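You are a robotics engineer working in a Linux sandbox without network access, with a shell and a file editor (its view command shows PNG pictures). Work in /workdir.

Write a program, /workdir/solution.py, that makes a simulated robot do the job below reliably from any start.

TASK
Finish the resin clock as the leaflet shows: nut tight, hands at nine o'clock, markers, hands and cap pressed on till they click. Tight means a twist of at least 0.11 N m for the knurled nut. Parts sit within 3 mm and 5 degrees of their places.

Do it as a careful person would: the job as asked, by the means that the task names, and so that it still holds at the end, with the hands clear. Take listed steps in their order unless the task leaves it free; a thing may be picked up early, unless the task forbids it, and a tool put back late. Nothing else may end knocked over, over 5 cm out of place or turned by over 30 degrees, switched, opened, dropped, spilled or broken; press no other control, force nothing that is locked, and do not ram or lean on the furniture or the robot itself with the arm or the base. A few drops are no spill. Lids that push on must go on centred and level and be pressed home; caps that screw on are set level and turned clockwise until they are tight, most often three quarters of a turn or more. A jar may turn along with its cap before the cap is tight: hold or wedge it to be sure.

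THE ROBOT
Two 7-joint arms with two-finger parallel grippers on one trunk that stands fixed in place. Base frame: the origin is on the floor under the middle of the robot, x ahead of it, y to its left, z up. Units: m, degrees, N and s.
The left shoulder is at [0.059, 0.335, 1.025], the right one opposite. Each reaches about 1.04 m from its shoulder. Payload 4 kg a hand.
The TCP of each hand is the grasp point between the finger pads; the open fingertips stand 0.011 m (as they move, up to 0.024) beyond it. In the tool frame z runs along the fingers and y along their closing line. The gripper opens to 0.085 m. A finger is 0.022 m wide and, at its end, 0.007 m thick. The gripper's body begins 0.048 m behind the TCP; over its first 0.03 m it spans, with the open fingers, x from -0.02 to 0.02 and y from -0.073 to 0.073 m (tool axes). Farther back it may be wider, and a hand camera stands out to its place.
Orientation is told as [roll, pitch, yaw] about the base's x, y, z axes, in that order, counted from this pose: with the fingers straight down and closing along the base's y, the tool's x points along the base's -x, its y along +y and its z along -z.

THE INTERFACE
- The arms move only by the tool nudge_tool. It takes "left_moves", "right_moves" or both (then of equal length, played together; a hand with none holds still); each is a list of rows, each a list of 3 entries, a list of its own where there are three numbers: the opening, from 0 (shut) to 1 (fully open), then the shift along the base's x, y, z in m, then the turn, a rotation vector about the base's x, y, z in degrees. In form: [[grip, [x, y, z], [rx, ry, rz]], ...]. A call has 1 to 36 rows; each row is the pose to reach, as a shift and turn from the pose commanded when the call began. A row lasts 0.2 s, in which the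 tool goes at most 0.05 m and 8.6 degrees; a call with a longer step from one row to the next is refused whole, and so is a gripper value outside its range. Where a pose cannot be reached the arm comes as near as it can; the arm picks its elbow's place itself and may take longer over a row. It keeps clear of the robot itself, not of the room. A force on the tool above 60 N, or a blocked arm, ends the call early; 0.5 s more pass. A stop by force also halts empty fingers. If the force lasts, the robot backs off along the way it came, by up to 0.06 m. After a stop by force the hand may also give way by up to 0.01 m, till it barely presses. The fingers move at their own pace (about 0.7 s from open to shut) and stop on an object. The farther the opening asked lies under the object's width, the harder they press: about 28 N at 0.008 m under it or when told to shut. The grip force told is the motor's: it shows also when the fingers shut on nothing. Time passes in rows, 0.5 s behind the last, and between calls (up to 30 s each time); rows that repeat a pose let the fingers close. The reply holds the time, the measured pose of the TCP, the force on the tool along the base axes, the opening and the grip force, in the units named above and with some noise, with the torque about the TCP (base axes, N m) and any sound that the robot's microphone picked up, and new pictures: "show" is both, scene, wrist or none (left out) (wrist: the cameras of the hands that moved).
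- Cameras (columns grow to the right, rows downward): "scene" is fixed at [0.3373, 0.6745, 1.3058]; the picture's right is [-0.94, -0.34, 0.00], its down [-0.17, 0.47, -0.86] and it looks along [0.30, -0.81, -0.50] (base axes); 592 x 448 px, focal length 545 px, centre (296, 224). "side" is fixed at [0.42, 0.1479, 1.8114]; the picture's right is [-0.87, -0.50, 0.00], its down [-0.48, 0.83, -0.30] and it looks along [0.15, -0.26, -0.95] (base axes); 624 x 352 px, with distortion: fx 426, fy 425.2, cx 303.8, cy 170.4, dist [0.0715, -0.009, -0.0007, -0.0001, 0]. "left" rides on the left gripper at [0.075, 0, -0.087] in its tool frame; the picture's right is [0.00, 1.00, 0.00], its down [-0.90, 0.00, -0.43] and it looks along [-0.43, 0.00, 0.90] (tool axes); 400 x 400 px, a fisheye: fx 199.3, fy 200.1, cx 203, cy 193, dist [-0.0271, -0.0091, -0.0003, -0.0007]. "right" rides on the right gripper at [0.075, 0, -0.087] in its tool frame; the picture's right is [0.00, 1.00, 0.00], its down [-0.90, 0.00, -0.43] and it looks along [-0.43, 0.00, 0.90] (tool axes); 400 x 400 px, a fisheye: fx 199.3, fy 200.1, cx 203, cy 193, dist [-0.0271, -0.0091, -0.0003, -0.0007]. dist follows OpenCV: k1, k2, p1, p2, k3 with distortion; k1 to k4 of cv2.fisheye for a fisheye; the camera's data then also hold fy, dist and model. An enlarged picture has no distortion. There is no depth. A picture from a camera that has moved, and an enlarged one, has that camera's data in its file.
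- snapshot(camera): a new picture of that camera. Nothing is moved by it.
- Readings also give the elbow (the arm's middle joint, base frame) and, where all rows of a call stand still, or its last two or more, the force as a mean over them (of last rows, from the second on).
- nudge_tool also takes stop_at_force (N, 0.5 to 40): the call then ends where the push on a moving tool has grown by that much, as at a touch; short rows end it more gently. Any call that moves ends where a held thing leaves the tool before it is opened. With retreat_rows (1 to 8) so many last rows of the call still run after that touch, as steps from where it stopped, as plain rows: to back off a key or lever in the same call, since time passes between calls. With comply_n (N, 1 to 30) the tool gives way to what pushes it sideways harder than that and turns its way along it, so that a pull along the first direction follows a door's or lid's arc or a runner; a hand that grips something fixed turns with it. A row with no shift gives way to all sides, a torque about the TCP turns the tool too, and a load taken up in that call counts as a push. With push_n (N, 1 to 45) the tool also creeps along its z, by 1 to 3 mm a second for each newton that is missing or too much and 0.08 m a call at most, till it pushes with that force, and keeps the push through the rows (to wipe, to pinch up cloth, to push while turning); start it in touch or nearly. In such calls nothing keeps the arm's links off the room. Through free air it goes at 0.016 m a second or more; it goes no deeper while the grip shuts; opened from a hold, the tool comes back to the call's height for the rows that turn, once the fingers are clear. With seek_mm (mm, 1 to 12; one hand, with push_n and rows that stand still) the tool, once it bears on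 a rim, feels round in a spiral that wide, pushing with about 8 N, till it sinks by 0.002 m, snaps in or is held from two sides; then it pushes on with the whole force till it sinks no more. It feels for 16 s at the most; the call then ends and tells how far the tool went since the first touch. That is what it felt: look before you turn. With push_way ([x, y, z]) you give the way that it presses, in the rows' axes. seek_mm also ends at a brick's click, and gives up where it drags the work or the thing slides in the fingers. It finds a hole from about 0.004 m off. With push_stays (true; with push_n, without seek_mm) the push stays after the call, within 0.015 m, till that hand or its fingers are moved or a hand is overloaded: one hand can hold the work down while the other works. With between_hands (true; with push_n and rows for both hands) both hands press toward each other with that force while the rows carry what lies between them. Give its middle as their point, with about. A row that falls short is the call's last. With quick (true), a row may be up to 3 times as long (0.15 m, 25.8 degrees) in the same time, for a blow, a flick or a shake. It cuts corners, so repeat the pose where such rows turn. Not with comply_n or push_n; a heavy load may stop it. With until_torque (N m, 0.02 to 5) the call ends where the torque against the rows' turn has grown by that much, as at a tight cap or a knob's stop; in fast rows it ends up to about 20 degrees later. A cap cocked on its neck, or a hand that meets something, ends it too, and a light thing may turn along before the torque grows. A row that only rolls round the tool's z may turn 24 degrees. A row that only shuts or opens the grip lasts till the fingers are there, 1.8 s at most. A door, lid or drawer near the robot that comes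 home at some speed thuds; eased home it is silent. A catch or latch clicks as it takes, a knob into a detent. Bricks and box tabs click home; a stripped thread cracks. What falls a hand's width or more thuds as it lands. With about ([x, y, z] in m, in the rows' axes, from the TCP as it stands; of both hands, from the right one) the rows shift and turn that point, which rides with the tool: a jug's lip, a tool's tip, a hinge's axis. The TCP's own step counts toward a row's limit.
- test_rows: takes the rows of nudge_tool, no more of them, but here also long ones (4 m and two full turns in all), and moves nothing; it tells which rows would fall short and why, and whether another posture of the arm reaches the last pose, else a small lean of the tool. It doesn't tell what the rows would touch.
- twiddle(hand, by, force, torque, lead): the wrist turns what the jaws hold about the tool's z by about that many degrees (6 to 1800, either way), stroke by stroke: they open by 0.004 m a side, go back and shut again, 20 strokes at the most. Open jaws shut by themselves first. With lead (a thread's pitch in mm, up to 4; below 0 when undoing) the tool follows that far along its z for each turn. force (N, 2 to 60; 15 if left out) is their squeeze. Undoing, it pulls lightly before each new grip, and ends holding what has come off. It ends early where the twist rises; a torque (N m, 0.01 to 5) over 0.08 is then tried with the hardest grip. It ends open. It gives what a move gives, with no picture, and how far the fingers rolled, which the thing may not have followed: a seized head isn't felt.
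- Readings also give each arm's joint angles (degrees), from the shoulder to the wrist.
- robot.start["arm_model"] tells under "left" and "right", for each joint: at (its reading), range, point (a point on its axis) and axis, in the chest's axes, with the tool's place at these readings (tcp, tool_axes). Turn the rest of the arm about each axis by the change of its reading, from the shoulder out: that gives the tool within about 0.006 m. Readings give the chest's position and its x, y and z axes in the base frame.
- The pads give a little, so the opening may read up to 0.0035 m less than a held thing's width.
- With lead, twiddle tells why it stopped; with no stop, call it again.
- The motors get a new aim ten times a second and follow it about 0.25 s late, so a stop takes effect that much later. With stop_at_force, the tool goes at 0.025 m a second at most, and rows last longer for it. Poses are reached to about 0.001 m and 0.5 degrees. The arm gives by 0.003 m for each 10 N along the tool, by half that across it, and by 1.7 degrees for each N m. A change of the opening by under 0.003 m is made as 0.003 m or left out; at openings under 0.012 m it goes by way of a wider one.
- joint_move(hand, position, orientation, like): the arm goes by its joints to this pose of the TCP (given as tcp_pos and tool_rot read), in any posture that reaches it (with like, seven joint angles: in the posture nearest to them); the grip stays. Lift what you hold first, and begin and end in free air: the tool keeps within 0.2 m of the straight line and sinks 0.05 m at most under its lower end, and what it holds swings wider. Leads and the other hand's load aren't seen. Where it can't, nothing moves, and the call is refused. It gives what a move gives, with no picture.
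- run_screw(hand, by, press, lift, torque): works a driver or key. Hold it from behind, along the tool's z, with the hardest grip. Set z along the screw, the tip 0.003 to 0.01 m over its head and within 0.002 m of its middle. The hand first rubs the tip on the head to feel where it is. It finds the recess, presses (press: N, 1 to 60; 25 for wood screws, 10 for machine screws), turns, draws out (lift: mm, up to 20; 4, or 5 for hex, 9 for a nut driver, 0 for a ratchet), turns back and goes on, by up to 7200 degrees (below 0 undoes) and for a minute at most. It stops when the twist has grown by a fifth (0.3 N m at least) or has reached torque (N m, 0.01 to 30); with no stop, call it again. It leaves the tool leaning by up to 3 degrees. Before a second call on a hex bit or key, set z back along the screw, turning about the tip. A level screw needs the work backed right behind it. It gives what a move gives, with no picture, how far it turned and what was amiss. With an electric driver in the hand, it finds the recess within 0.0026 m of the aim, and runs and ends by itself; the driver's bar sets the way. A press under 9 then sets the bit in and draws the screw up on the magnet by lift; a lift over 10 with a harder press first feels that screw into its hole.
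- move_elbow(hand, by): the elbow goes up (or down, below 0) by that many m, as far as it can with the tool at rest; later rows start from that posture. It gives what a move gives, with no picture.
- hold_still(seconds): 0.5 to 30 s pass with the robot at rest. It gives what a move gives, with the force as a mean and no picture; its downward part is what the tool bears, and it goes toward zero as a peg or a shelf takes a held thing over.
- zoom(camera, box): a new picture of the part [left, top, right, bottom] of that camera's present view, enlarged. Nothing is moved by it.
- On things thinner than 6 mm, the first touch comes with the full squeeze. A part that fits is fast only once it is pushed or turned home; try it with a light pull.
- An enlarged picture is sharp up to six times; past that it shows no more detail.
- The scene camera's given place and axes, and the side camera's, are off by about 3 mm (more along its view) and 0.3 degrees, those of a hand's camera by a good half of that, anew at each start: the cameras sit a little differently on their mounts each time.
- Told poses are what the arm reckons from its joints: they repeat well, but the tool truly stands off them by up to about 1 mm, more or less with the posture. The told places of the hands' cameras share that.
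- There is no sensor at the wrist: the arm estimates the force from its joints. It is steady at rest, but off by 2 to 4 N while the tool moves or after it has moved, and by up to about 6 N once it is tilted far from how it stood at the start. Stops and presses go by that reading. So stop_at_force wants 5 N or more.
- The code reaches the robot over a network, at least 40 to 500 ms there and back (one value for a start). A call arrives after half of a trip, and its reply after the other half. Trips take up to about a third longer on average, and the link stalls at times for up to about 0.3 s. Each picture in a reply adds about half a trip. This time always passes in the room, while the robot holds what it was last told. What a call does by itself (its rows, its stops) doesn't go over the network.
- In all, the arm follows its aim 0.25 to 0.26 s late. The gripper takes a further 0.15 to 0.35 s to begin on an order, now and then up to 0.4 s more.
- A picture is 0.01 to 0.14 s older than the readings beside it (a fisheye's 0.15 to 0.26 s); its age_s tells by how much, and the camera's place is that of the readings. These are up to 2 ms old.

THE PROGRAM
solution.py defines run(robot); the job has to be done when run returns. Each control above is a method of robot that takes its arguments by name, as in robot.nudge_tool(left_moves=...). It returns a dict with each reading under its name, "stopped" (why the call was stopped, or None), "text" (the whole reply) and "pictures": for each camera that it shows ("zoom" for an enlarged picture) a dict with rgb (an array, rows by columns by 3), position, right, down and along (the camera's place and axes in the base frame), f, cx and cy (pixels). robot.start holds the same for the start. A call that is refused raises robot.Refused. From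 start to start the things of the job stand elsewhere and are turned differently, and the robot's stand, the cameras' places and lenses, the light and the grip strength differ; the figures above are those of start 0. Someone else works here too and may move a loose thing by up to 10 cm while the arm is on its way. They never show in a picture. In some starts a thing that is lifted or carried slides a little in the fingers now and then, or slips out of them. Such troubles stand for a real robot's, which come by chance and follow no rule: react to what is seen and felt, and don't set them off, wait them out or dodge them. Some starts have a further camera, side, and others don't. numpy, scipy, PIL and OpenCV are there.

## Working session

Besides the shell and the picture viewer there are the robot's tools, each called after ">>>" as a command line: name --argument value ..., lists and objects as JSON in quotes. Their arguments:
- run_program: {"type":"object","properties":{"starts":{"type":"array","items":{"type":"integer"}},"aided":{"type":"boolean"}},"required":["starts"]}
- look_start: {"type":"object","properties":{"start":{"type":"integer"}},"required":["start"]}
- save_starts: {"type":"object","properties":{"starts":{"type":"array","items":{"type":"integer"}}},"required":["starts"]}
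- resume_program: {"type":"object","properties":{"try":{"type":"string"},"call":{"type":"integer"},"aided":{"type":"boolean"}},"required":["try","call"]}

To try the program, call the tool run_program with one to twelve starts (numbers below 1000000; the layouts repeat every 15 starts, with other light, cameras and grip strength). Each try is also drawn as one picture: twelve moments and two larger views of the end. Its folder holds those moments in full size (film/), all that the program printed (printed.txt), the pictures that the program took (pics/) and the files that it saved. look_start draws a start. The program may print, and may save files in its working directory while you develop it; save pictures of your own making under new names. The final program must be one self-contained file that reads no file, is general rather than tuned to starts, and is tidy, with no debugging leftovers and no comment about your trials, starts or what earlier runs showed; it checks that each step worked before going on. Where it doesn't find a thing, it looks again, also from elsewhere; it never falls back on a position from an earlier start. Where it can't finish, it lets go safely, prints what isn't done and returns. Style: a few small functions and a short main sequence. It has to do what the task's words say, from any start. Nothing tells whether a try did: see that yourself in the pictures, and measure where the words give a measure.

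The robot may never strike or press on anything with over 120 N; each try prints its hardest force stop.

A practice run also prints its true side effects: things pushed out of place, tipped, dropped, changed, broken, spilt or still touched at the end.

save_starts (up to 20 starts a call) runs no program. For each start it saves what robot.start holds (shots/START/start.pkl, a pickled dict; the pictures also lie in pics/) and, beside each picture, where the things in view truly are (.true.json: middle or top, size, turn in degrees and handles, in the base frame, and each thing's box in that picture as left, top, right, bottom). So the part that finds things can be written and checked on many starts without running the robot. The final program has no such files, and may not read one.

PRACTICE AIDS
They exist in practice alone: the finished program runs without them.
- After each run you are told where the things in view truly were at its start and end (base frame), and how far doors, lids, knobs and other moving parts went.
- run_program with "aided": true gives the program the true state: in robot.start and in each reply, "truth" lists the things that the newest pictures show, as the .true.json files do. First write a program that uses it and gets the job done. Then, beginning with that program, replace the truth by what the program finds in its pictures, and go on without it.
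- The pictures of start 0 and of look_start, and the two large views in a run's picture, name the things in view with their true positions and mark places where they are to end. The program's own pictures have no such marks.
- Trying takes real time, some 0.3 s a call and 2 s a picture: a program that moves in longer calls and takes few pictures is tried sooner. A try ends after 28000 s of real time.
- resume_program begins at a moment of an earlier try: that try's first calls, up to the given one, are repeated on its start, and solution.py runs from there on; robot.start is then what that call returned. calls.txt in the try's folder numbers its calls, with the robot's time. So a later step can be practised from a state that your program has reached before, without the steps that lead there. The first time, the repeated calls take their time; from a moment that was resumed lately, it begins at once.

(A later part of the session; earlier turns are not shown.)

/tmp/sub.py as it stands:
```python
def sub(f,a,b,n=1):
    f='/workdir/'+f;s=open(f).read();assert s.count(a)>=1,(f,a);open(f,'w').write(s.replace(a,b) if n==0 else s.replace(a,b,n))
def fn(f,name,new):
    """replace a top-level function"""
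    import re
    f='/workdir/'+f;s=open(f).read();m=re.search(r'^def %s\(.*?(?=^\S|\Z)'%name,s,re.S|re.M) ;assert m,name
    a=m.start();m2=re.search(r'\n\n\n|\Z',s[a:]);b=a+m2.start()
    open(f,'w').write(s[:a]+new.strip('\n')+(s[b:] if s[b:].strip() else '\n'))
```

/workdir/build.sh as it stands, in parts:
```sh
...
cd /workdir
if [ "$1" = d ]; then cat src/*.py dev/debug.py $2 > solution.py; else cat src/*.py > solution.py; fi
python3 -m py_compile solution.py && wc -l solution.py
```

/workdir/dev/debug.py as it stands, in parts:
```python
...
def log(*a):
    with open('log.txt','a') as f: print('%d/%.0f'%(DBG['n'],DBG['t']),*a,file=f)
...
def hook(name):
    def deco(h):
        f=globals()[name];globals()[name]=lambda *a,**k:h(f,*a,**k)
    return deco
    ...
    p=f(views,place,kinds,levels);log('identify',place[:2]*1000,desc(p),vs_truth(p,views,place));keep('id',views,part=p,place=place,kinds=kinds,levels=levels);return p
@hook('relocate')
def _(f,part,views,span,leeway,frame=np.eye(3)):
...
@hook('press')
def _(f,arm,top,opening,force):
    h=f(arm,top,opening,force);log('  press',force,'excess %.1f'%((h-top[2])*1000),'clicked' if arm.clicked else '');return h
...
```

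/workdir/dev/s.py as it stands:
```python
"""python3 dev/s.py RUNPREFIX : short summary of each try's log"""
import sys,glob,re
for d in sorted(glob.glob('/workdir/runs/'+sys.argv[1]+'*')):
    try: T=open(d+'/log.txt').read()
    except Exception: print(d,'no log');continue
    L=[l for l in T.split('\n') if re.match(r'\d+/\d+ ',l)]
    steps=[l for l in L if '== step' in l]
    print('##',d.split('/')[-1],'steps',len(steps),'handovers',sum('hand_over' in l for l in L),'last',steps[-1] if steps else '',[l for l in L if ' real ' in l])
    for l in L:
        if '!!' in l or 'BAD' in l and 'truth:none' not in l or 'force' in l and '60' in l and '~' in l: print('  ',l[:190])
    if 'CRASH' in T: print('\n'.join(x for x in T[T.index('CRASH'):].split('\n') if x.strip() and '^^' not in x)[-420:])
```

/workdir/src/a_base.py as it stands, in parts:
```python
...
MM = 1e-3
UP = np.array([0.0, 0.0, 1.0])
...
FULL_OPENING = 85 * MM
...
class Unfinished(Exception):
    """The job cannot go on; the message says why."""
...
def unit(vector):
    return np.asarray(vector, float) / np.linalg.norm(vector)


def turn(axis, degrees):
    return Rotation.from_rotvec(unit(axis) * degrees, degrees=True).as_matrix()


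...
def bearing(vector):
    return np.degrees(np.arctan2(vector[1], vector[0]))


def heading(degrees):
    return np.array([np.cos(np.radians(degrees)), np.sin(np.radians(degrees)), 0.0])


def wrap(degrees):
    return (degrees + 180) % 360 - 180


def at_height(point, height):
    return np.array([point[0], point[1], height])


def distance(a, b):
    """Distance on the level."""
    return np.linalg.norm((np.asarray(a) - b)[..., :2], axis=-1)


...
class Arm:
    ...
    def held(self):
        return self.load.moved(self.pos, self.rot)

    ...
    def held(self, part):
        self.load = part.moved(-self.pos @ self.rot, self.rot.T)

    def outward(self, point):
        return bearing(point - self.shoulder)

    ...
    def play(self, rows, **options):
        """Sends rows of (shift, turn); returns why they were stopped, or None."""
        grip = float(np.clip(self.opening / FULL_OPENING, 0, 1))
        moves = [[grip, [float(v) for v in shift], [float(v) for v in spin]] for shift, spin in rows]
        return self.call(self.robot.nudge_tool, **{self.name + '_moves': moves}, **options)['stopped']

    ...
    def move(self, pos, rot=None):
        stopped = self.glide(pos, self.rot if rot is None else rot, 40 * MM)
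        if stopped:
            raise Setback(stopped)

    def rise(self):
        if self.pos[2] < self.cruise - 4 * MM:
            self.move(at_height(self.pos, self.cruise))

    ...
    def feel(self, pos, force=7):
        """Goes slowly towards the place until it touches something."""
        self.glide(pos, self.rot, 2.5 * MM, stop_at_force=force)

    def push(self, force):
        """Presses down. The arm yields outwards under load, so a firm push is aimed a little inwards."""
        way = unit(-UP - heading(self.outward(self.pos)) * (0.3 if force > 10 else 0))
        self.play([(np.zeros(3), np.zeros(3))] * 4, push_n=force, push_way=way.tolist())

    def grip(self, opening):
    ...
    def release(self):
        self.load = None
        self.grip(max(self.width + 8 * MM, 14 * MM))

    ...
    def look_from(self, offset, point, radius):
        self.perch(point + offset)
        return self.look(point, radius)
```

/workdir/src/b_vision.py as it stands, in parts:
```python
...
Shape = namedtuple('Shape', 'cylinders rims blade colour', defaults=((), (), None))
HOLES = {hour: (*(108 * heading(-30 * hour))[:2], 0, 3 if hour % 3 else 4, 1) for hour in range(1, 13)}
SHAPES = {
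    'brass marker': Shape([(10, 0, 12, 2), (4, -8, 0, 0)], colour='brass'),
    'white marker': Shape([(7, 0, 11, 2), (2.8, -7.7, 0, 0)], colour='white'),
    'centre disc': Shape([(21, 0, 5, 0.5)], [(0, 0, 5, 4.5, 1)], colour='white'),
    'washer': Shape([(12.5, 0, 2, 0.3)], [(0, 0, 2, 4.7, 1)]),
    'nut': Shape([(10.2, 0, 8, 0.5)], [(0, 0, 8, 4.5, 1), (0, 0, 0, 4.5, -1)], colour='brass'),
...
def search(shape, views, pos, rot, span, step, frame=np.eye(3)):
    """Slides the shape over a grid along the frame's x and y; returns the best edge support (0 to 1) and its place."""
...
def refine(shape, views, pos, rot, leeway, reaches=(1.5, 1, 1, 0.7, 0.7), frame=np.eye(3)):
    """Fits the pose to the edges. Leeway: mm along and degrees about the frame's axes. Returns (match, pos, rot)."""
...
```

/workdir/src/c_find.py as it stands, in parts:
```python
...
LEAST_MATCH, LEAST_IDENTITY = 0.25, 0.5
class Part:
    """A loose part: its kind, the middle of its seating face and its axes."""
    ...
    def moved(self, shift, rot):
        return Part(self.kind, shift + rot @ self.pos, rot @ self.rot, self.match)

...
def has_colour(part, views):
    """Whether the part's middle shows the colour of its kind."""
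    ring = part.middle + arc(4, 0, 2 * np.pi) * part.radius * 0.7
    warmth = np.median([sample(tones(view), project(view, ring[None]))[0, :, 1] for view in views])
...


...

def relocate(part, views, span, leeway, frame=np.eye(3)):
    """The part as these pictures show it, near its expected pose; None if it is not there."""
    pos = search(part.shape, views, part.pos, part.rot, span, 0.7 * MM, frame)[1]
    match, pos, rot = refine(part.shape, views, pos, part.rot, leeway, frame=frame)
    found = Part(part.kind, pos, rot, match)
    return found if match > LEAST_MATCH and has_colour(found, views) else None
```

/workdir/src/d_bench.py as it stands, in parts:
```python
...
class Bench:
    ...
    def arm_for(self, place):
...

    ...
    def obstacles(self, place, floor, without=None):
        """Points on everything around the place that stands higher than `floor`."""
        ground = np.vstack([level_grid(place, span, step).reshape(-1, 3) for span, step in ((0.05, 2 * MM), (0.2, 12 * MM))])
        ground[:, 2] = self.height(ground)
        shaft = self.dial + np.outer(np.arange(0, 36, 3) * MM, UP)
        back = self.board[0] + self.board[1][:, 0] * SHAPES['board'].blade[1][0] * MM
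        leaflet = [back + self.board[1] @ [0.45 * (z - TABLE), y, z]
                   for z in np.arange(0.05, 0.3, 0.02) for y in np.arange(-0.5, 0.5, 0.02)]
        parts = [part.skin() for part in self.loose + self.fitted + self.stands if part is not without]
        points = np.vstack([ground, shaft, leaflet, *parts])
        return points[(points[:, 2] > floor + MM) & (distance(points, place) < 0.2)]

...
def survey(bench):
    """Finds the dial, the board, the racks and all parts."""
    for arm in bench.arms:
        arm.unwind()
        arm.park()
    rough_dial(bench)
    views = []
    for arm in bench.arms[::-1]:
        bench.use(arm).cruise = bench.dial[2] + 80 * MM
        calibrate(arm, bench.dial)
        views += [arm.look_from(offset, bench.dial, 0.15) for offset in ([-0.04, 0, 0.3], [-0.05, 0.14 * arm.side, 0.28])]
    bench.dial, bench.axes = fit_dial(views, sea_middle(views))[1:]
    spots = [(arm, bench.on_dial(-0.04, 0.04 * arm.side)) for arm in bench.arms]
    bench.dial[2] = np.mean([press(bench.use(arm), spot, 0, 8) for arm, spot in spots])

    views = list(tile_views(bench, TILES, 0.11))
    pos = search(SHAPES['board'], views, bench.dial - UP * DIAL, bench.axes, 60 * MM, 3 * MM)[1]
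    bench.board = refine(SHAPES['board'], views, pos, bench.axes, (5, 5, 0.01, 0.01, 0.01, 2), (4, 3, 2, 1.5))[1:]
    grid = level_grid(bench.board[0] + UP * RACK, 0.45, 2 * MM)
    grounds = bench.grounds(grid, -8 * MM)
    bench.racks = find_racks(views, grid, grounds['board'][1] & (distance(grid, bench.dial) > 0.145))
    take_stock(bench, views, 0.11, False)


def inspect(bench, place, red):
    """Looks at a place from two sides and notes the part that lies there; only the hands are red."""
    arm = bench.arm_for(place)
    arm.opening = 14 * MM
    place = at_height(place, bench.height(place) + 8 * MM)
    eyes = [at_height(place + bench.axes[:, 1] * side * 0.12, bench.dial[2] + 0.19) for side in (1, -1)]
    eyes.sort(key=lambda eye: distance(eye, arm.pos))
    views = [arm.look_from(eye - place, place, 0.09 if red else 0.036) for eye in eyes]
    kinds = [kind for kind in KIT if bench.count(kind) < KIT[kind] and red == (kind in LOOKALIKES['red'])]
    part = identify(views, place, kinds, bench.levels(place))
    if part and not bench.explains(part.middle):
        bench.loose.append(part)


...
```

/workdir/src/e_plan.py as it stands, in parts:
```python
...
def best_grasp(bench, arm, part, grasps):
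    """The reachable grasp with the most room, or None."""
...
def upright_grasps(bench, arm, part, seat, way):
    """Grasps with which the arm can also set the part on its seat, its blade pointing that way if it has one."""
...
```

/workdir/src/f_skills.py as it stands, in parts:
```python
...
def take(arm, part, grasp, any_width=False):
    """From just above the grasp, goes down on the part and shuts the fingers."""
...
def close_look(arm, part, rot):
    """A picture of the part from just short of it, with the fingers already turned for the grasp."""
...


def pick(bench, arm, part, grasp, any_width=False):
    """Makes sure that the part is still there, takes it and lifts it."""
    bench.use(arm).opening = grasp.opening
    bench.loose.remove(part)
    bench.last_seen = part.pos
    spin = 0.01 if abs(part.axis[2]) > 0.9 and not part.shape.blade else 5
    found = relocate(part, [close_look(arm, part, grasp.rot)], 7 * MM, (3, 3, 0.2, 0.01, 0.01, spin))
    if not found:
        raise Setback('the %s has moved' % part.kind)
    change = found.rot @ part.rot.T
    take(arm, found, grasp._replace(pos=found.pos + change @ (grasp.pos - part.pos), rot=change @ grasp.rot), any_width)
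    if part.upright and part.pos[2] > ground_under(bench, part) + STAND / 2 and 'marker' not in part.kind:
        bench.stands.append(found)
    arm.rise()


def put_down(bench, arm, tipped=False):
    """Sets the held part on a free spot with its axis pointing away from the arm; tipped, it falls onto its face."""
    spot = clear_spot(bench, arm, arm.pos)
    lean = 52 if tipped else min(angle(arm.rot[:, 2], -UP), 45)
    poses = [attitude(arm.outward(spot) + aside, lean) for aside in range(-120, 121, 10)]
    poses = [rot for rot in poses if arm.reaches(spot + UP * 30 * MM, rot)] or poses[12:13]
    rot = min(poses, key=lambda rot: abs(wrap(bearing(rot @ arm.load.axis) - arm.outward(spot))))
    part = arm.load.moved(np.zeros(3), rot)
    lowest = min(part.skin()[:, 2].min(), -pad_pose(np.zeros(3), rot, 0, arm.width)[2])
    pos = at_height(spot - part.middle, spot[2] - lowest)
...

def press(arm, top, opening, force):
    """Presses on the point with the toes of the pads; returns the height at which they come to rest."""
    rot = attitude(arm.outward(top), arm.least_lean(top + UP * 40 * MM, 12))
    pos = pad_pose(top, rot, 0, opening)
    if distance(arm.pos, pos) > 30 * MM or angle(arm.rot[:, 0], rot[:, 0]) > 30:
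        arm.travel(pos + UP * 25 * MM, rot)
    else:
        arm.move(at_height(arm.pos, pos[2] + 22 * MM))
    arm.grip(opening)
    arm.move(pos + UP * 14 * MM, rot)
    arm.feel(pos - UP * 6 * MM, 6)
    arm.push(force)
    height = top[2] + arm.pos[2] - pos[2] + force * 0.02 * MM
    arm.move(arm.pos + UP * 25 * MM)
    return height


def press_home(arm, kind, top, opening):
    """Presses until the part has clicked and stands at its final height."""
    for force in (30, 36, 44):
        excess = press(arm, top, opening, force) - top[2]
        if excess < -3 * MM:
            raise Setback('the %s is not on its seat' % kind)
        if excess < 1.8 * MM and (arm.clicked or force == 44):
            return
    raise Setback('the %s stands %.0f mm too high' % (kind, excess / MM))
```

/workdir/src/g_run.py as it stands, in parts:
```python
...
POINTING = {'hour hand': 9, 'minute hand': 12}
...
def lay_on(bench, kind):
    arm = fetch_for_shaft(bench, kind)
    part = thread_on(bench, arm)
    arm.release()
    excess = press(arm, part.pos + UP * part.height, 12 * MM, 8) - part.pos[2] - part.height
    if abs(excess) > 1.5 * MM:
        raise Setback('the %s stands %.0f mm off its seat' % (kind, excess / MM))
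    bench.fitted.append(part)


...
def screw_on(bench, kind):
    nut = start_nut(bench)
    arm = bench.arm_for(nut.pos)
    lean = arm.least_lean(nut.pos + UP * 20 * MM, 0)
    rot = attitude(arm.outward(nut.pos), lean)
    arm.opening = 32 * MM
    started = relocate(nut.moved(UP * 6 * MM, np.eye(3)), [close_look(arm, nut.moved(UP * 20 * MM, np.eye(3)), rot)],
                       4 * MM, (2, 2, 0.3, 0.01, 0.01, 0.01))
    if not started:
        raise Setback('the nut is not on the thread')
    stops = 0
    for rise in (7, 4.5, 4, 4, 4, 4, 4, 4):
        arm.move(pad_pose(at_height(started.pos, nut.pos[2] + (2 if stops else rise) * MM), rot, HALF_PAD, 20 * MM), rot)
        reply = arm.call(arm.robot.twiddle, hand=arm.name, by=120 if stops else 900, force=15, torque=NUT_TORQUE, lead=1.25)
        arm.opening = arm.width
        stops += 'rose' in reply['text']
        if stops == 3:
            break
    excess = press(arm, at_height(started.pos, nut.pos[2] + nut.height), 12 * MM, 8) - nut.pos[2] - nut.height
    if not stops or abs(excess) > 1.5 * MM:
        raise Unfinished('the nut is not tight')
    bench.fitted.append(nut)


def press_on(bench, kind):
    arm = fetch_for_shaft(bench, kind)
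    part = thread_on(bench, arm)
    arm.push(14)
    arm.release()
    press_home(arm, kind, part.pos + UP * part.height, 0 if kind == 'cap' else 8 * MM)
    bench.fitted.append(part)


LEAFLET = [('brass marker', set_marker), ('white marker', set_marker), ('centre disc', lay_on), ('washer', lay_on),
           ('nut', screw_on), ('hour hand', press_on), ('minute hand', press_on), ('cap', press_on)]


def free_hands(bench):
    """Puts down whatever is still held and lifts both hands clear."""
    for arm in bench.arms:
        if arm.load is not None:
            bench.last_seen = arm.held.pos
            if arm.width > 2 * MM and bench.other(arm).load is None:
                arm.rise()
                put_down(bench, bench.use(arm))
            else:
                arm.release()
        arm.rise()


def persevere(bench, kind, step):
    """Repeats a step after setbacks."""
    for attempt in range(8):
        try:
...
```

>>> resume_program --try "022_start9" --call 365 --aided true

```text
start 9: the program ran to its end; ended at 567 s after 13 calls; force stops 0; side effects: bc mark7 is still touched; picture: runs/024_start9/film.png
truly, at the start (base frame, m): centre disc middle [0.785, 0.13, 0.762], turned -90.0 degrees; brass washer middle [0.785, 0.2, 0.761], turned -90.0 degrees; brass marker middle [0.553, -0.453, 0.762], turned 167.0 degrees; brass marker middle [0.56, -0.416, 0.762], turned 75.0 degrees; brass marker middle [0.553, -0.341, 0.762], turned 9.0 degrees; brass marker middle [0.607, -0.243, 0.762], turned -71.0 degrees; white marker middle [0.695, 0.125, 0.765], turned -90.0 degrees; white marker middle [0.66, 0.153, 0.759], turned -14.0 degrees; white marker middle [0.727, 0.204, 0.759], turned -90.0 degrees; white marker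 middle [0.669, 0.317, 0.759], turned -169.0 degrees; white marker middle [0.521, 0.08, 0.747], turned 139.0 degrees; white marker middle [0.54, 0.152, 0.75], turned -79.0 degrees; white marker middle [0.63, 0.225, 0.765], turned -90.0 degrees; white marker middle [0.625, 0.339, 0.747], turned -136.0 degrees; knurled nut middle [0.784, 0.293, 0.756], turned -126.0 degrees; hour hand middle [0.705, -0.324, 0.763], turned 90.0 degrees
truly, at the end (base frame, m): centre disc middle [0.785, 0.13, 0.762], turned -90.0 degrees; brass washer middle [0.785, 0.2, 0.761], turned -90.0 degrees; brass marker middle [0.622, -0.08, 0.776], turned -157.0 degrees; brass marker middle [0.838, -0.08, 0.776], turned 117.0 degrees; brass marker middle [0.73, -0.188, 0.776], turned 22.0 degrees; brass marker middle [0.73, 0.028, 0.776], turned -22.0 degrees; white marker middle [0.676, 0.014, 0.775], turned -99.0 degrees; white marker middle [0.66, 0.156, 0.759], turned 70.0 degrees; white marker middle [0.73, 0.204, 0.759], turned -8.0 degrees; white marker middle [0.67, 0.314, 0.759], turned -85.0 degrees; white marker middle [0.521, 0.08, 0.837], turned 137.0 degrees; white marker middle [0.784, -0.174, 0.775], turned 87.0 degrees; white marker middle [0.784, 0.014, 0.775], turned -103.0 degrees; white marker middle [0.625, 0.339, 0.747], turned -136.0 degrees; knurled nut middle [0.784, 0.293, 0.756], turned -126.0 degrees; hour hand middle [0.705, -0.324, 0.763], turned 90.0 degrees
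```

```bash
cd /workdir && cat runs/024_start9/log.txt | tail -12 | cut -c1-250; python3 dev/v.py 300 6 024_start9 0-99
```

```text
1/0     ~ snapshot taken
2/0     ~ snapshot taken
3/0 w5.7 [508.8  71.1 764.3] [(array([15.0,  0.2, 17.4]), 91, 135.0)]
5/561 w5.7 [509.0  71.2 781.5] [(array([14.9,  0.1, 17.5]), 92, 137.0)]
7/562 w5.7 [508.7  70.6 800.3] [(array([15.5, -0.2, 17.3]), 92, 137.0)]
9/564 w5.7 [508.4  71.1 818.2] [(array([15.5,  0.4, 17.2]), 92, 137.0)]
11/565 w5.7 [508.4  71.5 836.2] [(array([15.8, -0.1, 17.2]), 92, 137.0)]
13/566 w5.7 [508.6  70.9 854.0] [(array([15.4,  0.1, 17.0]), 92, 137.0)]
13/566 real 9 s, cpu 1
```

View /workdir/pics/a.png

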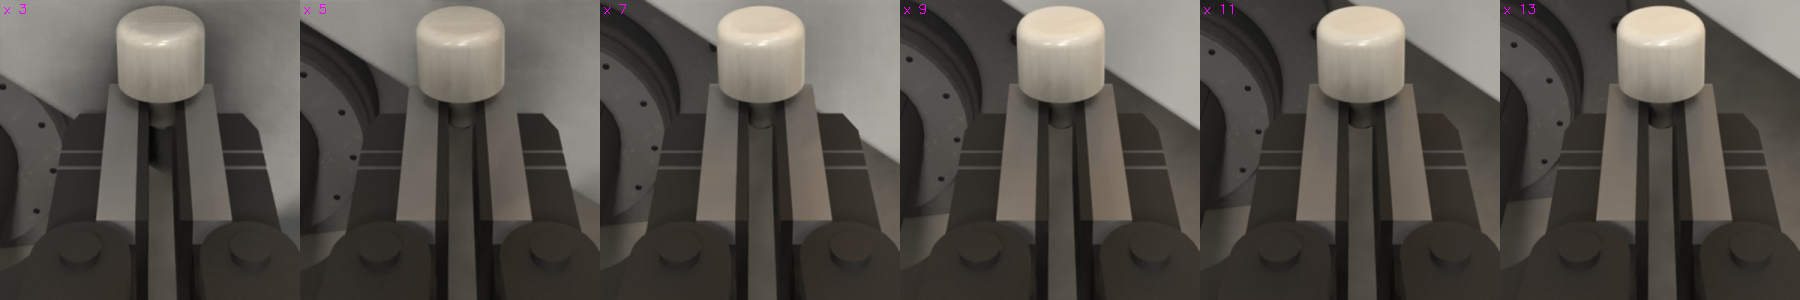

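```bash
cd /workdir && python3 - <<'EOF'
exec(open('/workdir/dev/sub.py').read())
sub('src/a_base.py','''    def push(self, force):
        """Presses down. The arm yields outwards under load, so a firm push is aimed a little inwards."""
        way = unit(-UP - heading(self.outward(self.pos)) * (0.3 if force > 10 else 0))
        self.play([(np.zeros(3), np.zeros(3))] * 4, push_n=force, push_way=way.tolist())
''','''    def downward(self, force):
        """The way to push: the arm yields outwards under load, so a firm push is aimed a little inwards."""
        return unit(-UP - heading(self.outward(self.pos)) * (0.3 if force > 10 else 0))

    def push(self, force):
        self.play([(np.zeros(3), np.zeros(3))] * 4, push_n=force, push_way=self.downward(force).tolist())
''')
sub('src/f_skills.py','''    arm.push(force)
    height = top[2] + arm.pos[2] - pos[2] + force * 0.02 * MM
''','''    if force:
        arm.feel(arm.pos + arm.downward(force) * (force / 2 + 6) * MM, force)
    arm.push(8)
    height = top[2] + arm.pos[2] - pos[2]
''')
sub('src/f_skills.py','''def press(arm, top, opening, force):
    """Presses on the point with the toes of the pads; returns the height at which they come to rest."""''','''def press(arm, top, opening, force=0):
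    """Touches the point with the toes of the pads and presses on it; returns the height at which they rest."""''')
sub('src/f_skills.py',"for force in (30, 36, 44):","for force in (26, 33, 40):")
sub('src/f_skills.py',"force == 44","force == 40")
sub('src/g_run.py',"12 * MM, 8)","12 * MM)",0)
sub('src/d_bench.py',"spot, 0, 8)","spot, 0)")
sub('dev/debug.py',"def _(f,arm,top,opening,force):","def _(f,arm,top,opening,force=0):")
sub('src/f_skills.py','''        bench.stands.append(found)
    arm.rise()
''','''        bench.stands.append(found)
    lift(bench, arm)


def lift(bench, arm):
    """Lifts the held part clear of its neighbours, then up and inwards, away from the table's edges."""
    skin = arm.held.skin()
    around = bench.obstacles(arm.held.middle, skin[:, 2].min())
    around = around[distance(around[:, None], skin[::8]).min(1) < 45 * MM]
    arm.move(arm.pos + UP * (around[:, 2].max(initial=skin[:, 2].min()) - skin[:, 2].min() + 8 * MM))
    inwards = heading(bearing(bench.dial - arm.pos)) * np.clip(distance(arm.pos, bench.dial) - 0.15, 0, 0.08)
    arm.move(at_height(arm.pos + inwards, max(arm.cruise, arm.pos[2])))
''')
fn('src/c_find.py','relocate','''
def relocate(part, views, span, leeway, frame=np.eye(3)):
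    """The part as these pictures show it, near its expected pose; None if it is not there."""
    spins = np.arange(-24, 25, 1.5) if part.shape.blade else [0]
    found = [(*search(part.shape, views, part.pos, rot, span, 0.7 * MM, frame), rot)
             for rot in (turn(part.axis, spin) @ part.rot for spin in spins)]
    match, pos, rot = refine(part.shape, views, *max(found, key=lambda hit: hit[0])[1:], leeway, frame=frame)
    found = Part(part.kind, pos, rot, match)
    return found if match > LEAST_MATCH and has_colour(found, views) else None
''')
sub('src/d_bench.py','''def inspect(bench''','''def follow_dial(bench):
    """Finds the dial again by its rim and its markers, in case it has been shifted."""
    arm = bench.arm_for(bench.dial)
    arm.opening = FULL_OPENING
    views = [arm.look_from([-0.04, 0, 0.3], bench.dial, 0.16)]
    shape = Shape([], [SHAPES['dial'].rims[0], *((x, y, 9, 7 if hour % 3 else 10, 1) for hour, (x, y, *_) in HOLES.items())])
    found = [(*search(shape, views, bench.dial, rot, 10 * MM, MM), rot)
             for rot in (turn(UP, spin) @ bench.axes for spin in np.arange(-14, 14.1, 0.5))]
    pos, rot = refine(shape, views, *max(found, key=lambda hit: hit[0])[1:], (3, 3, 0.01, 0.01, 0.01, 2))[1:]
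    change = rot @ bench.axes.T
    bench.fitted = [part.moved(pos - change @ bench.dial, change) for part in bench.fitted]
    bench.dial, bench.axes = pos, rot


def inspect(bench''')
sub('src/g_run.py','''    bench.fitted.append(nut)
''','''    bench.fitted.append(nut)
    follow_dial(bench)
''')
sub('src/g_run.py','''    press_home(arm, kind, part.pos + UP * part.height, 0 if kind == 'cap' else 8 * MM)
    bench.fitted.append(part)
''','''    press_home(arm, kind, part.pos + UP * part.height, 0 if kind == 'cap' else 8 * MM)
    if kind in POINTING:
        set_time(bench, arm, part)
    bench.fitted.append(part)


def set_time(bench, arm, hand):
    """Checks where the fitted hand points and turns it by its hub if it is off."""
    for _ in range(4):
        arm.opening = FULL_OPENING
        view = arm.look_from([0, 0, 0.2], hand.skin().mean(0), 0.08)
        found = relocate(hand, [view], 3 * MM, (2, 2, 0.1, 0.01, 0.01, 5))
        error = found and wrap(bearing(found.rot[:, 0]) - bearing(hand.rot[:, 0]))
        if found and abs(error) < 2:
            return
        grasp = found and best_grasp(bench, arm, found, upright_grasps(bench, arm, found, hand.pos, bearing(hand.rot[:, 0])))
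        if grasp:
            arm.opening = grasp.opening
            close_look(arm, found, grasp.rot)
            take(arm, found, grasp)
            arm.move(found.pos + turn(UP, -error) @ (arm.pos - found.pos), turn(UP, -error) @ arm.rot)
            arm.release()
    raise Unfinished('the %s could not be set to %d' % (hand.kind, POINTING[hand.kind]))
''')
EOF
cat >> dev/debug.py <<'EOF'
@hook('follow_dial')
def _(f,bench):
    f(bench);log('dial now',bench.dial*1000,'yaw %.1f'%bearing(bench.axes[:,0]))
EOF
./build.sh d
```

```text
1502 solution.py
```

>>> run_program --starts '[0,1,2,3,4,5,6,9,11,12,14,8]' --aided true

```text
start 0: the program did not end by itself; ended at 166 s after 89 calls; force stops 0; side effects: none; picture: runs/025_start0/film.png
truly, at the start (base frame, m): centre disc middle [0.785, 0.08, 0.762], turned -90.0 degrees; brass washer middle [0.785, 0.15, 0.761], turned -90.0 degrees; brass marker middle [0.626, -0.579, 0.75], turned 168.0 degrees; brass marker middle [0.599, -0.509, 0.762], turned -171.0 degrees; brass marker middle [0.527, -0.411, 0.75], turned 78.0 degrees; brass marker middle [0.603, -0.321, 0.762], turned 97.0 degrees; white marker middle [0.695, 0.075, 0.765], turned -90.0 degrees; white marker middle [0.695, 0.125, 0.765], turned -90.0 degrees; white marker middle [0.741, 0.158, 0.759], turned 72.0 degrees; white marker middle [0.664, 0.213, 0.759], turned 54.0 degrees; white marker middle [0.557, 0.07, 0.759], turned 84.0 degrees; white marker middle [0.555, 0.103, 0.759], turned -16.0 degrees; white marker middle [0.606, 0.18, 0.759], turned 42.0 degrees; white marker middle [0.59, 0.243, 0.759], turned 70.0 degrees; knurled nut middle [0.769, 0.28, 0.75], turned -3.0 degrees; hour hand middle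 [0.705, -0.374, 0.763], turned 90.0 degrees
truly, at the end (base frame, m): centre disc middle [0.785, 0.08, 0.762], turned -90.0 degrees; brass washer middle [0.785, 0.15, 0.761], turned -90.0 degrees; brass marker middle [0.626, -0.579, 0.75], turned 168.0 degrees; brass marker middle [0.599, -0.509, 0.762], turned -171.0 degrees; brass marker middle [0.527, -0.411, 0.75], turned 78.0 degrees; brass marker middle [0.603, -0.321, 0.762], turned 97.0 degrees; white marker middle [0.695, 0.075, 0.765], turned -90.0 degrees; white marker middle [0.695, 0.125, 0.765], turned -90.0 degrees; white marker middle [0.741, 0.158, 0.759], turned 72.0 degrees; white marker middle [0.664, 0.213, 0.759], turned 54.0 degrees; white marker middle [0.557, 0.07, 0.759], turned 84.0 degrees; white marker middle [0.555, 0.103, 0.759], turned -16.0 degrees; white marker middle [0.606, 0.18, 0.759], turned 42.0 degrees; white marker middle [0.59, 0.243, 0.759], turned 70.0 degrees; knurled nut middle [0.769, 0.28, 0.75], turned -3.0 degrees; hour hand middle [0.705, -0.374, 0.763], turned 90.0 degrees

start 1: the simulator could not run this start; take another

start 2: the simulator could not run this start; take another

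start 3: the simulator could not run this start; take another

start 4: the program ran to its end; ended at 3179 s after 1678 calls; force stops 1, the hardest at 60 N; side effects: none; picture: runs/025_start4/film.png
truly, at the start (base frame, m): centre disc middle [0.785, 0.13, 0.762], turned -90.0 degrees; brass washer middle [0.785, 0.2, 0.761], turned -90.0 degrees; brass marker middle [0.533, -0.396, 0.75], turned 91.0 degrees; brass marker middle [0.582, -0.363, 0.762], turned -108.0 degrees; brass marker middle [0.568, -0.306, 0.762], turned -17.0 degrees; brass marker middle [0.655, -0.256, 0.762], turned 67.0 degrees; white marker middle [0.695, 0.125, 0.765], turned -90.0 degrees; white marker middle [0.721, 0.171, 0.759], turned -63.0 degrees; white marker middle [0.695, 0.225, 0.765], turned -90.0 degrees; white marker middle [0.725, 0.278, 0.759], turned 57.0 degrees; white marker middle [0.665, 0.091, 0.759], turned 31.0 degrees; white marker middle [0.542, 0.137, 0.749], turned -69.0 degrees; white marker middle [0.584, 0.204, 0.759], turned 8.0 degrees; white marker middle [0.598, 0.241, 0.759], turned -22.0 degrees; knurled nut middle [0.785, 0.265, 0.756], turned -90.0 degrees; hour hand middle [0.705, -0.324, 0.763], turned 90.0 degrees
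truly, at the end (base frame, m): centre disc middle [0.732, -0.08, 0.776], turned -104.0 degrees; brass washer middle [0.732, -0.08, 0.78], turned -104.0 degrees; brass marker middle [0.731, 0.029, 0.776], turned -5.0 degrees; brass marker middle [0.839, -0.079, 0.776], turned -87.0 degrees; brass marker middle [0.731, -0.187, 0.776], turned -8.0 degrees; brass marker middle [0.623, -0.079, 0.776], turned 84.0 degrees; white marker middle [0.677, 0.014, 0.775], turned -99.0 degrees; white marker middle [0.825, -0.025, 0.775], turned 113.0 degrees; white marker middle [0.785, 0.014, 0.775], turned -104.0 degrees; white marker middle [0.638, -0.133, 0.775], turned 123.0 degrees; white marker middle [0.677, -0.173, 0.775], turned 115.0 degrees; white marker middle [0.638, -0.025, 0.775], turned 48.0 degrees; white marker middle [0.785, -0.173, 0.775], turned 92.0 degrees; white marker middle [0.825, -0.133, 0.775], turned 115.0 degrees; knurled nut middle [0.731, -0.079, 0.785], turned -132.0 degrees; hour hand middle [0.731, -0.057, 0.793], turned -90.0 degrees

start 5: the simulator could not run this start; take another

start 6: the program did not end by itself; ended at 151 s after 97 calls; force stops 0; side effects: none; picture: runs/025_start6/film.png
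truly, at the start (base frame, m): centre disc middle [0.785, 0.03, 0.762], turned -90.0 degrees; brass washer middle [0.785, 0.1, 0.761], turned -90.0 degrees; brass marker middle [0.56, -0.548, 0.762], turned -132.0 degrees; brass marker middle [0.573, -0.503, 0.762], turned 175.0 degrees; brass marker middle [0.557, -0.431, 0.762], turned -110.0 degrees; brass marker middle [0.568, -0.309, 0.762], turned 61.0 degrees; white marker middle [0.695, 0.025, 0.765], turned -90.0 degrees; white marker middle [0.673, 0.063, 0.759], turned 98.0 degrees; white marker middle [0.665, 0.122, 0.759], turned -61.0 degrees; white marker middle [0.695, 0.175, 0.765], turned -90.0 degrees; white marker middle [0.535, -0.044, 0.749], turned -102.0 degrees; white marker middle [0.656, 0.04, 0.759], turned -69.0 degrees; white marker middle [0.604, 0.113, 0.759], turned -94.0 degrees; white marker middle [0.58, 0.203, 0.759], turned 100.0 degrees; knurled nut middle [0.757, 0.196, 0.756], turned -159.0 degrees; hour hand middle [0.705, -0.424, 0.763], turned 90.0 degrees
truly, at the end (base frame, m): centre disc middle [0.785, 0.03, 0.762], turned -90.0 degrees; brass washer middle [0.785, 0.1, 0.761], turned -90.0 degrees; brass marker middle [0.56, -0.548, 0.762], turned -132.0 degrees; brass marker middle [0.573, -0.503, 0.762], turned 175.0 degrees; brass marker middle [0.557, -0.431, 0.762], turned -110.0 degrees; brass marker middle [0.568, -0.309, 0.762], turned 61.0 degrees; white marker middle [0.695, 0.025, 0.765], turned -90.0 degrees; white marker middle [0.673, 0.063, 0.759], turned 98.0 degrees; white marker middle [0.665, 0.122, 0.759], turned -61.0 degrees; white marker middle [0.695, 0.175, 0.765], turned -90.0 degrees; white marker middle [0.535, -0.044, 0.749], turned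 -102.0 degrees; white marker middle [0.656, 0.04, 0.759], turned -69.0 degrees; white marker middle [0.604, 0.113, 0.759], turned -94.0 degrees; white marker middle [0.58, 0.203, 0.759], turned 100.0 degrees; knurled nut middle [0.757, 0.196, 0.756], turned -159.0 degrees; hour hand middle [0.705, -0.424, 0.763], turned 90.0 degrees

start 9: the simulator could not run this start; take another

start 11: the simulator could not run this start; take another

start 12: the program ran to its end; ended at 773 s after 403 calls; force stops 0; side effects: none; picture: runs/025_start12/film.png
truly, at the start (base frame, m): centre disc middle [0.785, 0.13, 0.762], turned -90.0 degrees; brass washer middle [0.785, 0.2, 0.761], turned -90.0 degrees; brass marker middle [0.633, -0.466, 0.762], turned 2.0 degrees; brass marker middle [0.593, -0.357, 0.762], turned -165.0 degrees; brass marker middle [0.591, -0.314, 0.762], turned -114.0 degrees; brass marker middle [0.629, -0.246, 0.762], turned 2.0 degrees; white marker middle [0.695, 0.125, 0.765], turned -90.0 degrees; white marker middle [0.657, 0.163, 0.759], turned -49.0 degrees; white marker middle [0.695, 0.225, 0.765], turned -90.0 degrees; white marker middle [0.744, 0.242, 0.759], turned -126.0 degrees; white marker middle [0.61, 0.073, 0.759], turned -69.0 degrees; white marker middle [0.599, 0.156, 0.759], turned -44.0 degrees; white marker middle [0.63, 0.225, 0.765], turned -90.0 degrees; white marker middle [0.577, 0.241, 0.759], turned -99.0 degrees; knurled nut middle [0.686, 0.361, 0.744], turned 85.0 degrees; hour hand middle [0.705, -0.324, 0.763], turned 90.0 degrees
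truly, at the end (base frame, m): centre disc middle [0.785, 0.13, 0.762], turned -90.0 degrees; brass washer middle [0.785, 0.2, 0.761], turned -90.0 degrees; brass marker middle [0.622, -0.08, 0.776], turned 114.0 degrees; brass marker middle [0.838, -0.08, 0.776], turned -145.0 degrees; brass marker middle [0.73, -0.188, 0.776], turned -103.0 degrees; brass marker middle [0.648, -0.22, 0.762], turned -77.0 degrees; white marker middle [0.695, 0.125, 0.765], turned -90.0 degrees; white marker middle [0.657, 0.163, 0.759], turned -49.0 degrees; white marker middle [0.695, 0.225, 0.765], turned -90.0 degrees; white marker middle [0.744, 0.242, 0.759], turned -126.0 degrees; white marker middle [0.61, 0.073, 0.759], turned -69.0 degrees; white marker middle [0.599, 0.156, 0.759], turned -44.0 degrees; white marker middle [0.63, 0.225, 0.765], turned -90.0 degrees; white marker middle [0.577, 0.241, 0.759], turned -99.0 degrees; knurled nut middle [0.686, 0.361, 0.744], turned 85.0 degrees; hour hand middle [0.705, -0.324, 0.763], turned 90.0 degrees

start 14: the program did not end by itself; ended at 148 s after 97 calls; force stops 0; side effects: none; picture: runs/025_start14/film.png
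truly, at the start (base frame, m): centre disc middle [0.785, 0.23, 0.762], turned -90.0 degrees; brass washer middle [0.785, 0.3, 0.761], turned -90.0 degrees; brass marker middle [0.581, -0.376, 0.762], turned 81.0 degrees; brass marker middle [0.556, -0.305, 0.762], turned -159.0 degrees; brass marker middle [0.606, -0.252, 0.762], turned 6.0 degrees; brass marker middle [0.575, -0.197, 0.762], turned -169.0 degrees; white marker middle [0.695, 0.225, 0.765], turned -90.0 degrees; white marker middle [0.695, 0.275, 0.765], turned -90.0 degrees; white marker middle [0.695, 0.325, 0.765], turned -90.0 degrees; white marker middle [0.671, 0.392, 0.759], turned -117.0 degrees; white marker middle [0.536, 0.164, 0.747], turned -173.0 degrees; white marker middle [0.579, 0.304, 0.759], turned -57.0 degrees; white marker middle [0.63, 0.325, 0.765], turned -90.0 degrees; white marker middle [0.616, 0.446, 0.749], turned 49.0 degrees; knurled nut middle [0.734, 0.344, 0.756], turned -39.0 degrees; hour hand middle [0.705, -0.224, 0.763], turned 90.0 degrees
truly, at the end (base frame, m): centre disc middle [0.785, 0.23, 0.762], turned -90.0 degrees; brass washer middle [0.785, 0.3, 0.761], turned -90.0 degrees; brass marker middle [0.581, -0.376, 0.762], turned 81.0 degrees; brass marker middle [0.556, -0.305, 0.762], turned -159.0 degrees; brass marker middle [0.606, -0.252, 0.762], turned 6.0 degrees; brass marker middle [0.575, -0.197, 0.762], turned -169.0 degrees; white marker middle [0.695, 0.225, 0.765], turned -90.0 degrees; white marker middle [0.695, 0.275, 0.765], turned -90.0 degrees; white marker middle [0.695, 0.325, 0.765], turned -90.0 degrees; white marker middle [0.671, 0.392, 0.759], turned -117.0 degrees; white marker middle [0.536, 0.164, 0.747], turned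 -173.0 degrees; white marker middle [0.579, 0.304, 0.759], turned -57.0 degrees; white marker middle [0.63, 0.325, 0.765], turned -90.0 degrees; white marker middle [0.616, 0.446, 0.749], turned 49.0 degrees; knurled nut middle [0.734, 0.344, 0.756], turned -39.0 degrees; hour hand middle [0.705, -0.224, 0.763], turned 90.0 degrees

start 8: the program ran to its end; ended at 2354 s after 1033 calls; force stops 0; side effects: none; picture: runs/025_start8/film.png
truly, at the start (base frame, m): centre disc middle [0.785, 0.08, 0.762], turned -90.0 degrees; brass washer middle [0.785, 0.15, 0.761], turned -90.0 degrees; brass marker middle [0.59, -0.451, 0.762], turned -139.0 degrees; brass marker middle [0.63, -0.435, 0.766], turned -90.0 degrees; brass marker middle [0.567, -0.366, 0.762], turned 28.0 degrees; brass marker middle [0.58, -0.323, 0.762], turned -150.0 degrees; white marker middle [0.695, 0.075, 0.765], turned -90.0 degrees; white marker middle [0.72, 0.133, 0.759], turned 108.0 degrees; white marker middle [0.723, 0.182, 0.759], turned -168.0 degrees; white marker middle [0.67, 0.319, 0.749], turned 157.0 degrees; white marker middle [0.604, 0.054, 0.759], turned 16.0 degrees; white marker middle [0.649, 0.131, 0.759], turned -10.0 degrees; white marker middle [0.577, 0.2, 0.759], turned 84.0 degrees; white marker middle [0.58, 0.237, 0.759], turned 36.0 degrees; knurled nut middle [0.785, 0.241, 0.756], turned 57.0 degrees; hour hand middle [0.705, -0.374, 0.763], turned 90.0 degrees
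truly, at the end (base frame, m): centre disc middle [0.731, -0.13, 0.776], turned -107.0 degrees; brass washer middle [0.731, -0.13, 0.78], turned -107.0 degrees; brass marker middle [0.622, -0.13, 0.776], turned -106.0 degrees; brass marker middle [0.73, -0.022, 0.776], turned -55.0 degrees; brass marker middle [0.73, -0.238, 0.776], turned 39.0 degrees; brass marker middle [0.838, -0.13, 0.776], turned -136.0 degrees; white marker middle [0.676, -0.036, 0.776], turned -98.0 degrees; white marker middle [0.784, -0.036, 0.776], turned 140.0 degrees; white marker middle [0.636, -0.184, 0.776], turned 86.0 degrees; white marker middle [0.676, -0.223, 0.775], turned -60.0 degrees; white marker middle [0.823, -0.076, 0.776], turned 131.0 degrees; white marker middle [0.636, -0.076, 0.775], turned 111.0 degrees; white marker middle [0.784, -0.223, 0.775], turned 118.0 degrees; white marker middle [0.823, -0.184, 0.775], turned 121.0 degrees; knurled nut middle [0.73, -0.13, 0.785], turned 14.0 degrees; hour hand middle [0.73, -0.108, 0.793], turned -91.0 degrees
```

```bash
cd /workdir; free -m; dmesg 2>/dev/null | tail -3; cat /sys/fs/cgroup/memory.events 2>/dev/null; cat /sys/fs/cgroup/memory.peak 2>/dev/null; python3 dev/s.py 025; for s in 0 6 14; do tail -3 runs/025_start$s/printed.txt; done; ls runs/025_start1
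```

```text
               total        used        free      shared  buff/cache   available
Mem:            3984         347        3636          13         224        3637
Swap:              0           0           0
## 025_start0 steps 0 handovers 0 last  []
## 025_start1 steps 0 handovers 0 last  []
## 025_start11 steps 0 handovers 0 last  []
## 025_start12 steps 4 handovers 0 last 244/472 == step brass marker 4 ['403/773 real 1594 s, cpu 162']
   262/503 identify [ 650.1 -219.5] cap [ 646.8 -223.3  760.8]L10/1 m0.68 truth:brass marker err[ 4.5 -2.3 -1.2] tilt92 BAD
   336/635 identify [ 729.6 -163.7] None truth:brass marker err[-0.4 24.3  5.6] tilt0 BAD
   402/770 !! Stopped: no brass marker was found. Not fitted: brass marker, white marker, centre disc, washer, nut, hour hand, minute hand, cap.
## 025_start14 steps 0 handovers 0 last  []
## 025_start2 steps 0 handovers 0 last  []
## 025_start3 steps 0 handovers 0 last  []
## 025_start4 steps 18 handovers 8 last 838/1842 == step cap 1 ['1678/3179 real 5845 s, cpu 183']
   265/575 !! brass marker: the brass marker has moved; trying again
   389/795 !! white marker: stopped in row 3 (left hand): the arm was blocked; the commanded pose is now the measured one; trying again
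   838/1842   relocate minute hand [729.7 -79.6 796.1]U m0.67 yaw-0.3 shift [0.0 0.2 0.0] turn 0.0 truth:knurled nut err[-0.3  0.4 14.6] tilt0 BAD
   842/1854     ~ nudge_tool stopped in row 12 (right hand): the force on the tool passed its limit at 60 N (the readings are from after the stop); the commanded pose is now the measured one
   944/2004 !! cap: the cap does not go on; trying again
   1088/2235 !! cap: the cap does not go on; trying again
   1144/2339 !! cap: stopped in row 4 (right hand): the held thing left the tool; the commanded pose is now the measured one; trying again
   1247/2493 !! cap: the cap does not go on; trying again
   1330/2651 !! cap: the cap could not be brought into a pose to be taken; trying again
   1429/2797 !! cap: the cap does not go on; trying again
   1539/2960 !! cap: the cap does not go on; trying again
   1666/3157 !! cap: the cap does not go on; trying again
   1666/3157 !! Stopped: the cap could not be fitted. Not fitted: cap.
## 025_start5 steps 0 handovers 0 last  []
## 025_start6 steps 0 handovers 0 last  []
## 025_start8 steps 18 handovers 7 last 761/1781 == step cap 1 ['1033/2354 real 3900 s, cpu 161']
   761/1781   relocate minute hand [ 730.0 -130.6  796.7]U m0.64 yaw0.3 shift [0.1 0.1 0.0] turn 0.0 truth:knurled nut err[-0.0 -0.6 15.2] tilt0 BAD
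   818/1906 !! cap: the cap could not be brought into a pose to be taken; trying again
   890/2062 !! cap: the cap could not be brought into a pose to be taken; trying again
   962/2216 !! cap: the cap could not be brought into a pose to be taken; trying again
   1032/2350 !! The clock is finished.
## 025_start9 steps 0 handovers 0 last  []
log.txt
pics
printed.txt
solution.py
```

```bash
cd /workdir && sed -n '/== step brass marker 4/,$p' runs/025_start12/log.txt | head -14 | cut -c1-200; echo; grep -B8 -A3 "^389/795 !!" runs/025_start4/log.txt | cut -c1-200; echo; grep "identify.* cap" runs/025_start4/log.txt | head -3 | cut -c1-150; sed -n '/== step cap/,$p' runs/025_start4/log.txt | head -30 | cut -c1-200; echo;  grep "identify.* cap" runs/025_start8/log.txt | head -1| cut -c1-150; sed -n '/== step cap/,$p' runs/025_start8/log.txt | head -14 | cut -c1-200
```

```text
244/472 == step brass marker 4
245/473 pick right brass marker [ 628.4 -248.4  761.0]L90/-2 m0.71 twist 81 lean 0 open 28 rough
248/478   relocate brass marker [ 628.9 -249.5  760.9]L91/-2 m0.81 shift [ 0.5 -1.0 -0.1] turn 0.8 truth: err[-0.1 -1.5 -1.2] tilt92
251/484   take right off [-0.0  0.0  0.3] w19.5 F [1.1 0.4 0.0]
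253/487 put_down right tip False
262/503 identify [ 650.1 -219.5] cap [ 646.8 -223.3  760.8]L10/1 m0.68 truth:brass marker err[ 4.5 -2.3 -1.2] tilt92 BAD
262/503 take_stock 0.11 missing ['brass marker']
270/515 identify [ 730.1 -163.6] None truth:none
274/522 identify [ 780.3 -173.8] None truth:none
288/548 identify [809.6 -80.8] None truth:none
293/561 identify [729.7   1.9] None truth:none
297/567 identify [731.6  28.9] None truth:none
302/579 identify [799.4 -19.4] None truth:none
306/586 identify [822.6 -24.1] None truth:none

370/757 == step white marker 3
371/759 pick left white marker [541.8 137.2 750.4]D m0.72 twist 15 lean 10 open 16 
374/763   relocate white marker [541.6 136.9 750.5]D m0.68 shift [-0.1 -0.4  0.0] turn 0.0 truth: err[-0.4 -0.1 -0.2] tilt180
377/769   take left off [ 0.3 -0.2 -0.0] w6.1 F [-1.4  1.8  0.2]
379/772 hand_over from left load axis [-0.2 -0.0  1.0]
384/786   relocate white marker [660.3 -79.4 872.5]L-91/-1 m0.97 shift [ 0.2 -0.1 -1.2] turn 1.0 truth: err[ 0.2 -1.0 -0.5] tilt90
387/793   take right off [-0.3  0.4  0.1] w13.3 F [-8.4 -1.5 -4.9]
389/795     ~ nudge_tool the left forearm leant on something, up to 21 N | stopped in row 3 (left hand): the arm was blocked; the commanded pose is now the measured one
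389/795 !! white marker: stopped in row 3 (left hand): the arm was blocked; the commanded pose is now the measured one; trying again
391/803 put_down right tip False
402/831 identify [ 579.7 -139.9] white marker [ 582.9 -145.8  758.2]L-40/-1 m0.71 truth: err[-0.9 -0.9 -0.8] tilt92
406/837 identify [ 587.0 -149.4] white marker [ 583.1 -145.6  758.6]L-40/-1 m0.72 truth: err[-0.7 -0.6 -0.5] tilt92

138/350 identify [ 885.0 -287.2] cap [ 878.7 -285.9  745.4]L-2/-2 m0.63 truth:none
849/1864 identify [ 899.8 -280.8] cap [ 900.2 -280.8  740.6]U m0.83 truth:none
955/2022 identify [ 719.5 -239.3] cap [ 719.7 -235.1  757.0]L-85/-0 m0.69 truth:none
838/1842 == step cap 1
838/1842 drag cap [ 878.7 -285.9  745.4]L-2/-2 m0.63 way 60
842/1854     ~ nudge_tool stopped in row 12 (right hand): the force on the tool passed its limit at 60 N (the readings are from after the stop); the commanded pose is now the measured one
843/1855 take_stock 0.09 missing ['cap']
849/1864 identify [ 899.8 -280.8] cap [ 900.2 -280.8  740.6]U m0.83 truth:none
849/1864 stock done; missing []
849/1864 pick right cap [ 900.2 -280.8  740.6]U m0.83 twist -5 lean 27 open 24 
852/1868   relocate cap [ 900.2 -281.1  740.6]U m0.95 shift [-0.0 -0.3  0.0] turn 0.0 truth:none
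855/1874   take right off [ 0.2 -0.3 -0.7] w14.0 F [ 0.1 -0.6 -2.1]
863/1888   gauge [-0.0 -0.0 -1.7]
867/1893   seat [729.2 -79.8 773.1] shift [-0.3 -0.5  0.0] m0.72
868/1893   relocate cap [696.4 -63.8 817.6]U m0.78 shift [-1.1 -0.3 -0.1] turn 3.1 truth:none
944/2004   mate tries 19 at [ 4.4 -1.4 34.3] lean 30
944/2004 !! cap: the cap does not go on; trying again
945/2006 put_down right tip False
955/2022 identify [ 719.5 -239.3] cap [ 719.7 -235.1  757.0]L-85/-0 m0.69 truth:none
959/2026 identify [ 720.2 -240.8] cap [ 720.1 -243.2  757.3]L92/-0 m0.70 truth:none
959/2026 pick right cap [ 720.1 -243.2  757.3]L92/-0 m0.70 twist 83 lean 0 open 22 rough
962/2033   relocate cap [ 720.3 -243.4  757.3]L92/-0 m0.66 shift [ 0.2 -0.2 -0.0] turn 0.1 truth:none
965/2039   take right off [0.0 0.5 0.2] w14.0 F [ 0.7 -0.5 -0.3]
967/2042 put_down right tip True
976/2061 identify [ 719.5 -239.3] cap [ 726.0 -241.0  757.4]L94/-0 m0.70 truth:none
976/2061 pick right cap [ 726.0 -241.0  757.4]L94/-0 m0.70 twist 85 lean 0 open 22 rough
979/2067   relocate cap [ 725.9 -240.9  757.4]L94/-0 m0.66 shift [-0.1  0.2 -0.0] turn 0.0 truth:none
982/2073   take right off [-0.1  0.2 -0.2] w14.0 F [ 0.6 -0.1 -0.5]
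984/2076 put_down right tip True
993/2094 identify [ 719.5 -239.3] cap [ 723.6 -238.2  753.2]U m0.82 truth:none
993/2094 pick right cap [ 723.6 -238.2  753.2]U m0.82 twist 35 lean 15 open 24 
996/2099   relocate cap [ 723.6 -238.5  753.2]U m0.71 shift [-0.1 -0.3 -0.0] turn 0.0 truth:none
999/2105   take right off [ 0.4 -0.3 -0.1] w14.0 F [-0.2 -0.1 -1.9]

138/320 identify [ 885.4 -295.2] cap [ 878.8 -293.2  746.8]L-1/-2 m0.60 truth:none
761/1781 == step cap 1
761/1781 drag cap [ 878.8 -293.2  746.8]L-1/-2 m0.60 way 300
766/1796 take_stock 0.09 missing ['cap']
773/1807 identify [ 884.3 -303.7] cap [ 879.3 -302.9  746.6]L-0/-1 m0.65 truth:none
773/1807 stock done; missing []
773/1807 drag cap [ 879.3 -302.9  746.6]L-0/-1 m0.65 way 300
778/1822 take_stock 0.09 missing ['cap']
784/1832 identify [ 898.3 -307.1] cap [ 897.6 -310.7  746.2]L84/0 m0.73 truth:none
784/1832 stock done; missing []
784/1832 pick right cap [ 897.6 -310.7  746.2]L84/0 m0.73 twist -8 lean 30 open 20 rough
787/1837   relocate cap [ 898.0 -311.1  746.2]L87/0 m0.66 shift [ 0.5 -0.3 -0.0] turn 2.5 truth:none
790/1844   take right off [ 0.1 -0.1  0.8] w14.0 F [-1.1 -1.3  0.1]
792/1848 put_down right tip False
801/1869 identify [ 770.0 -290.2] cap [ 770.2 -286.8  757.9]L-86/-0 m0.70 truth:none
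```

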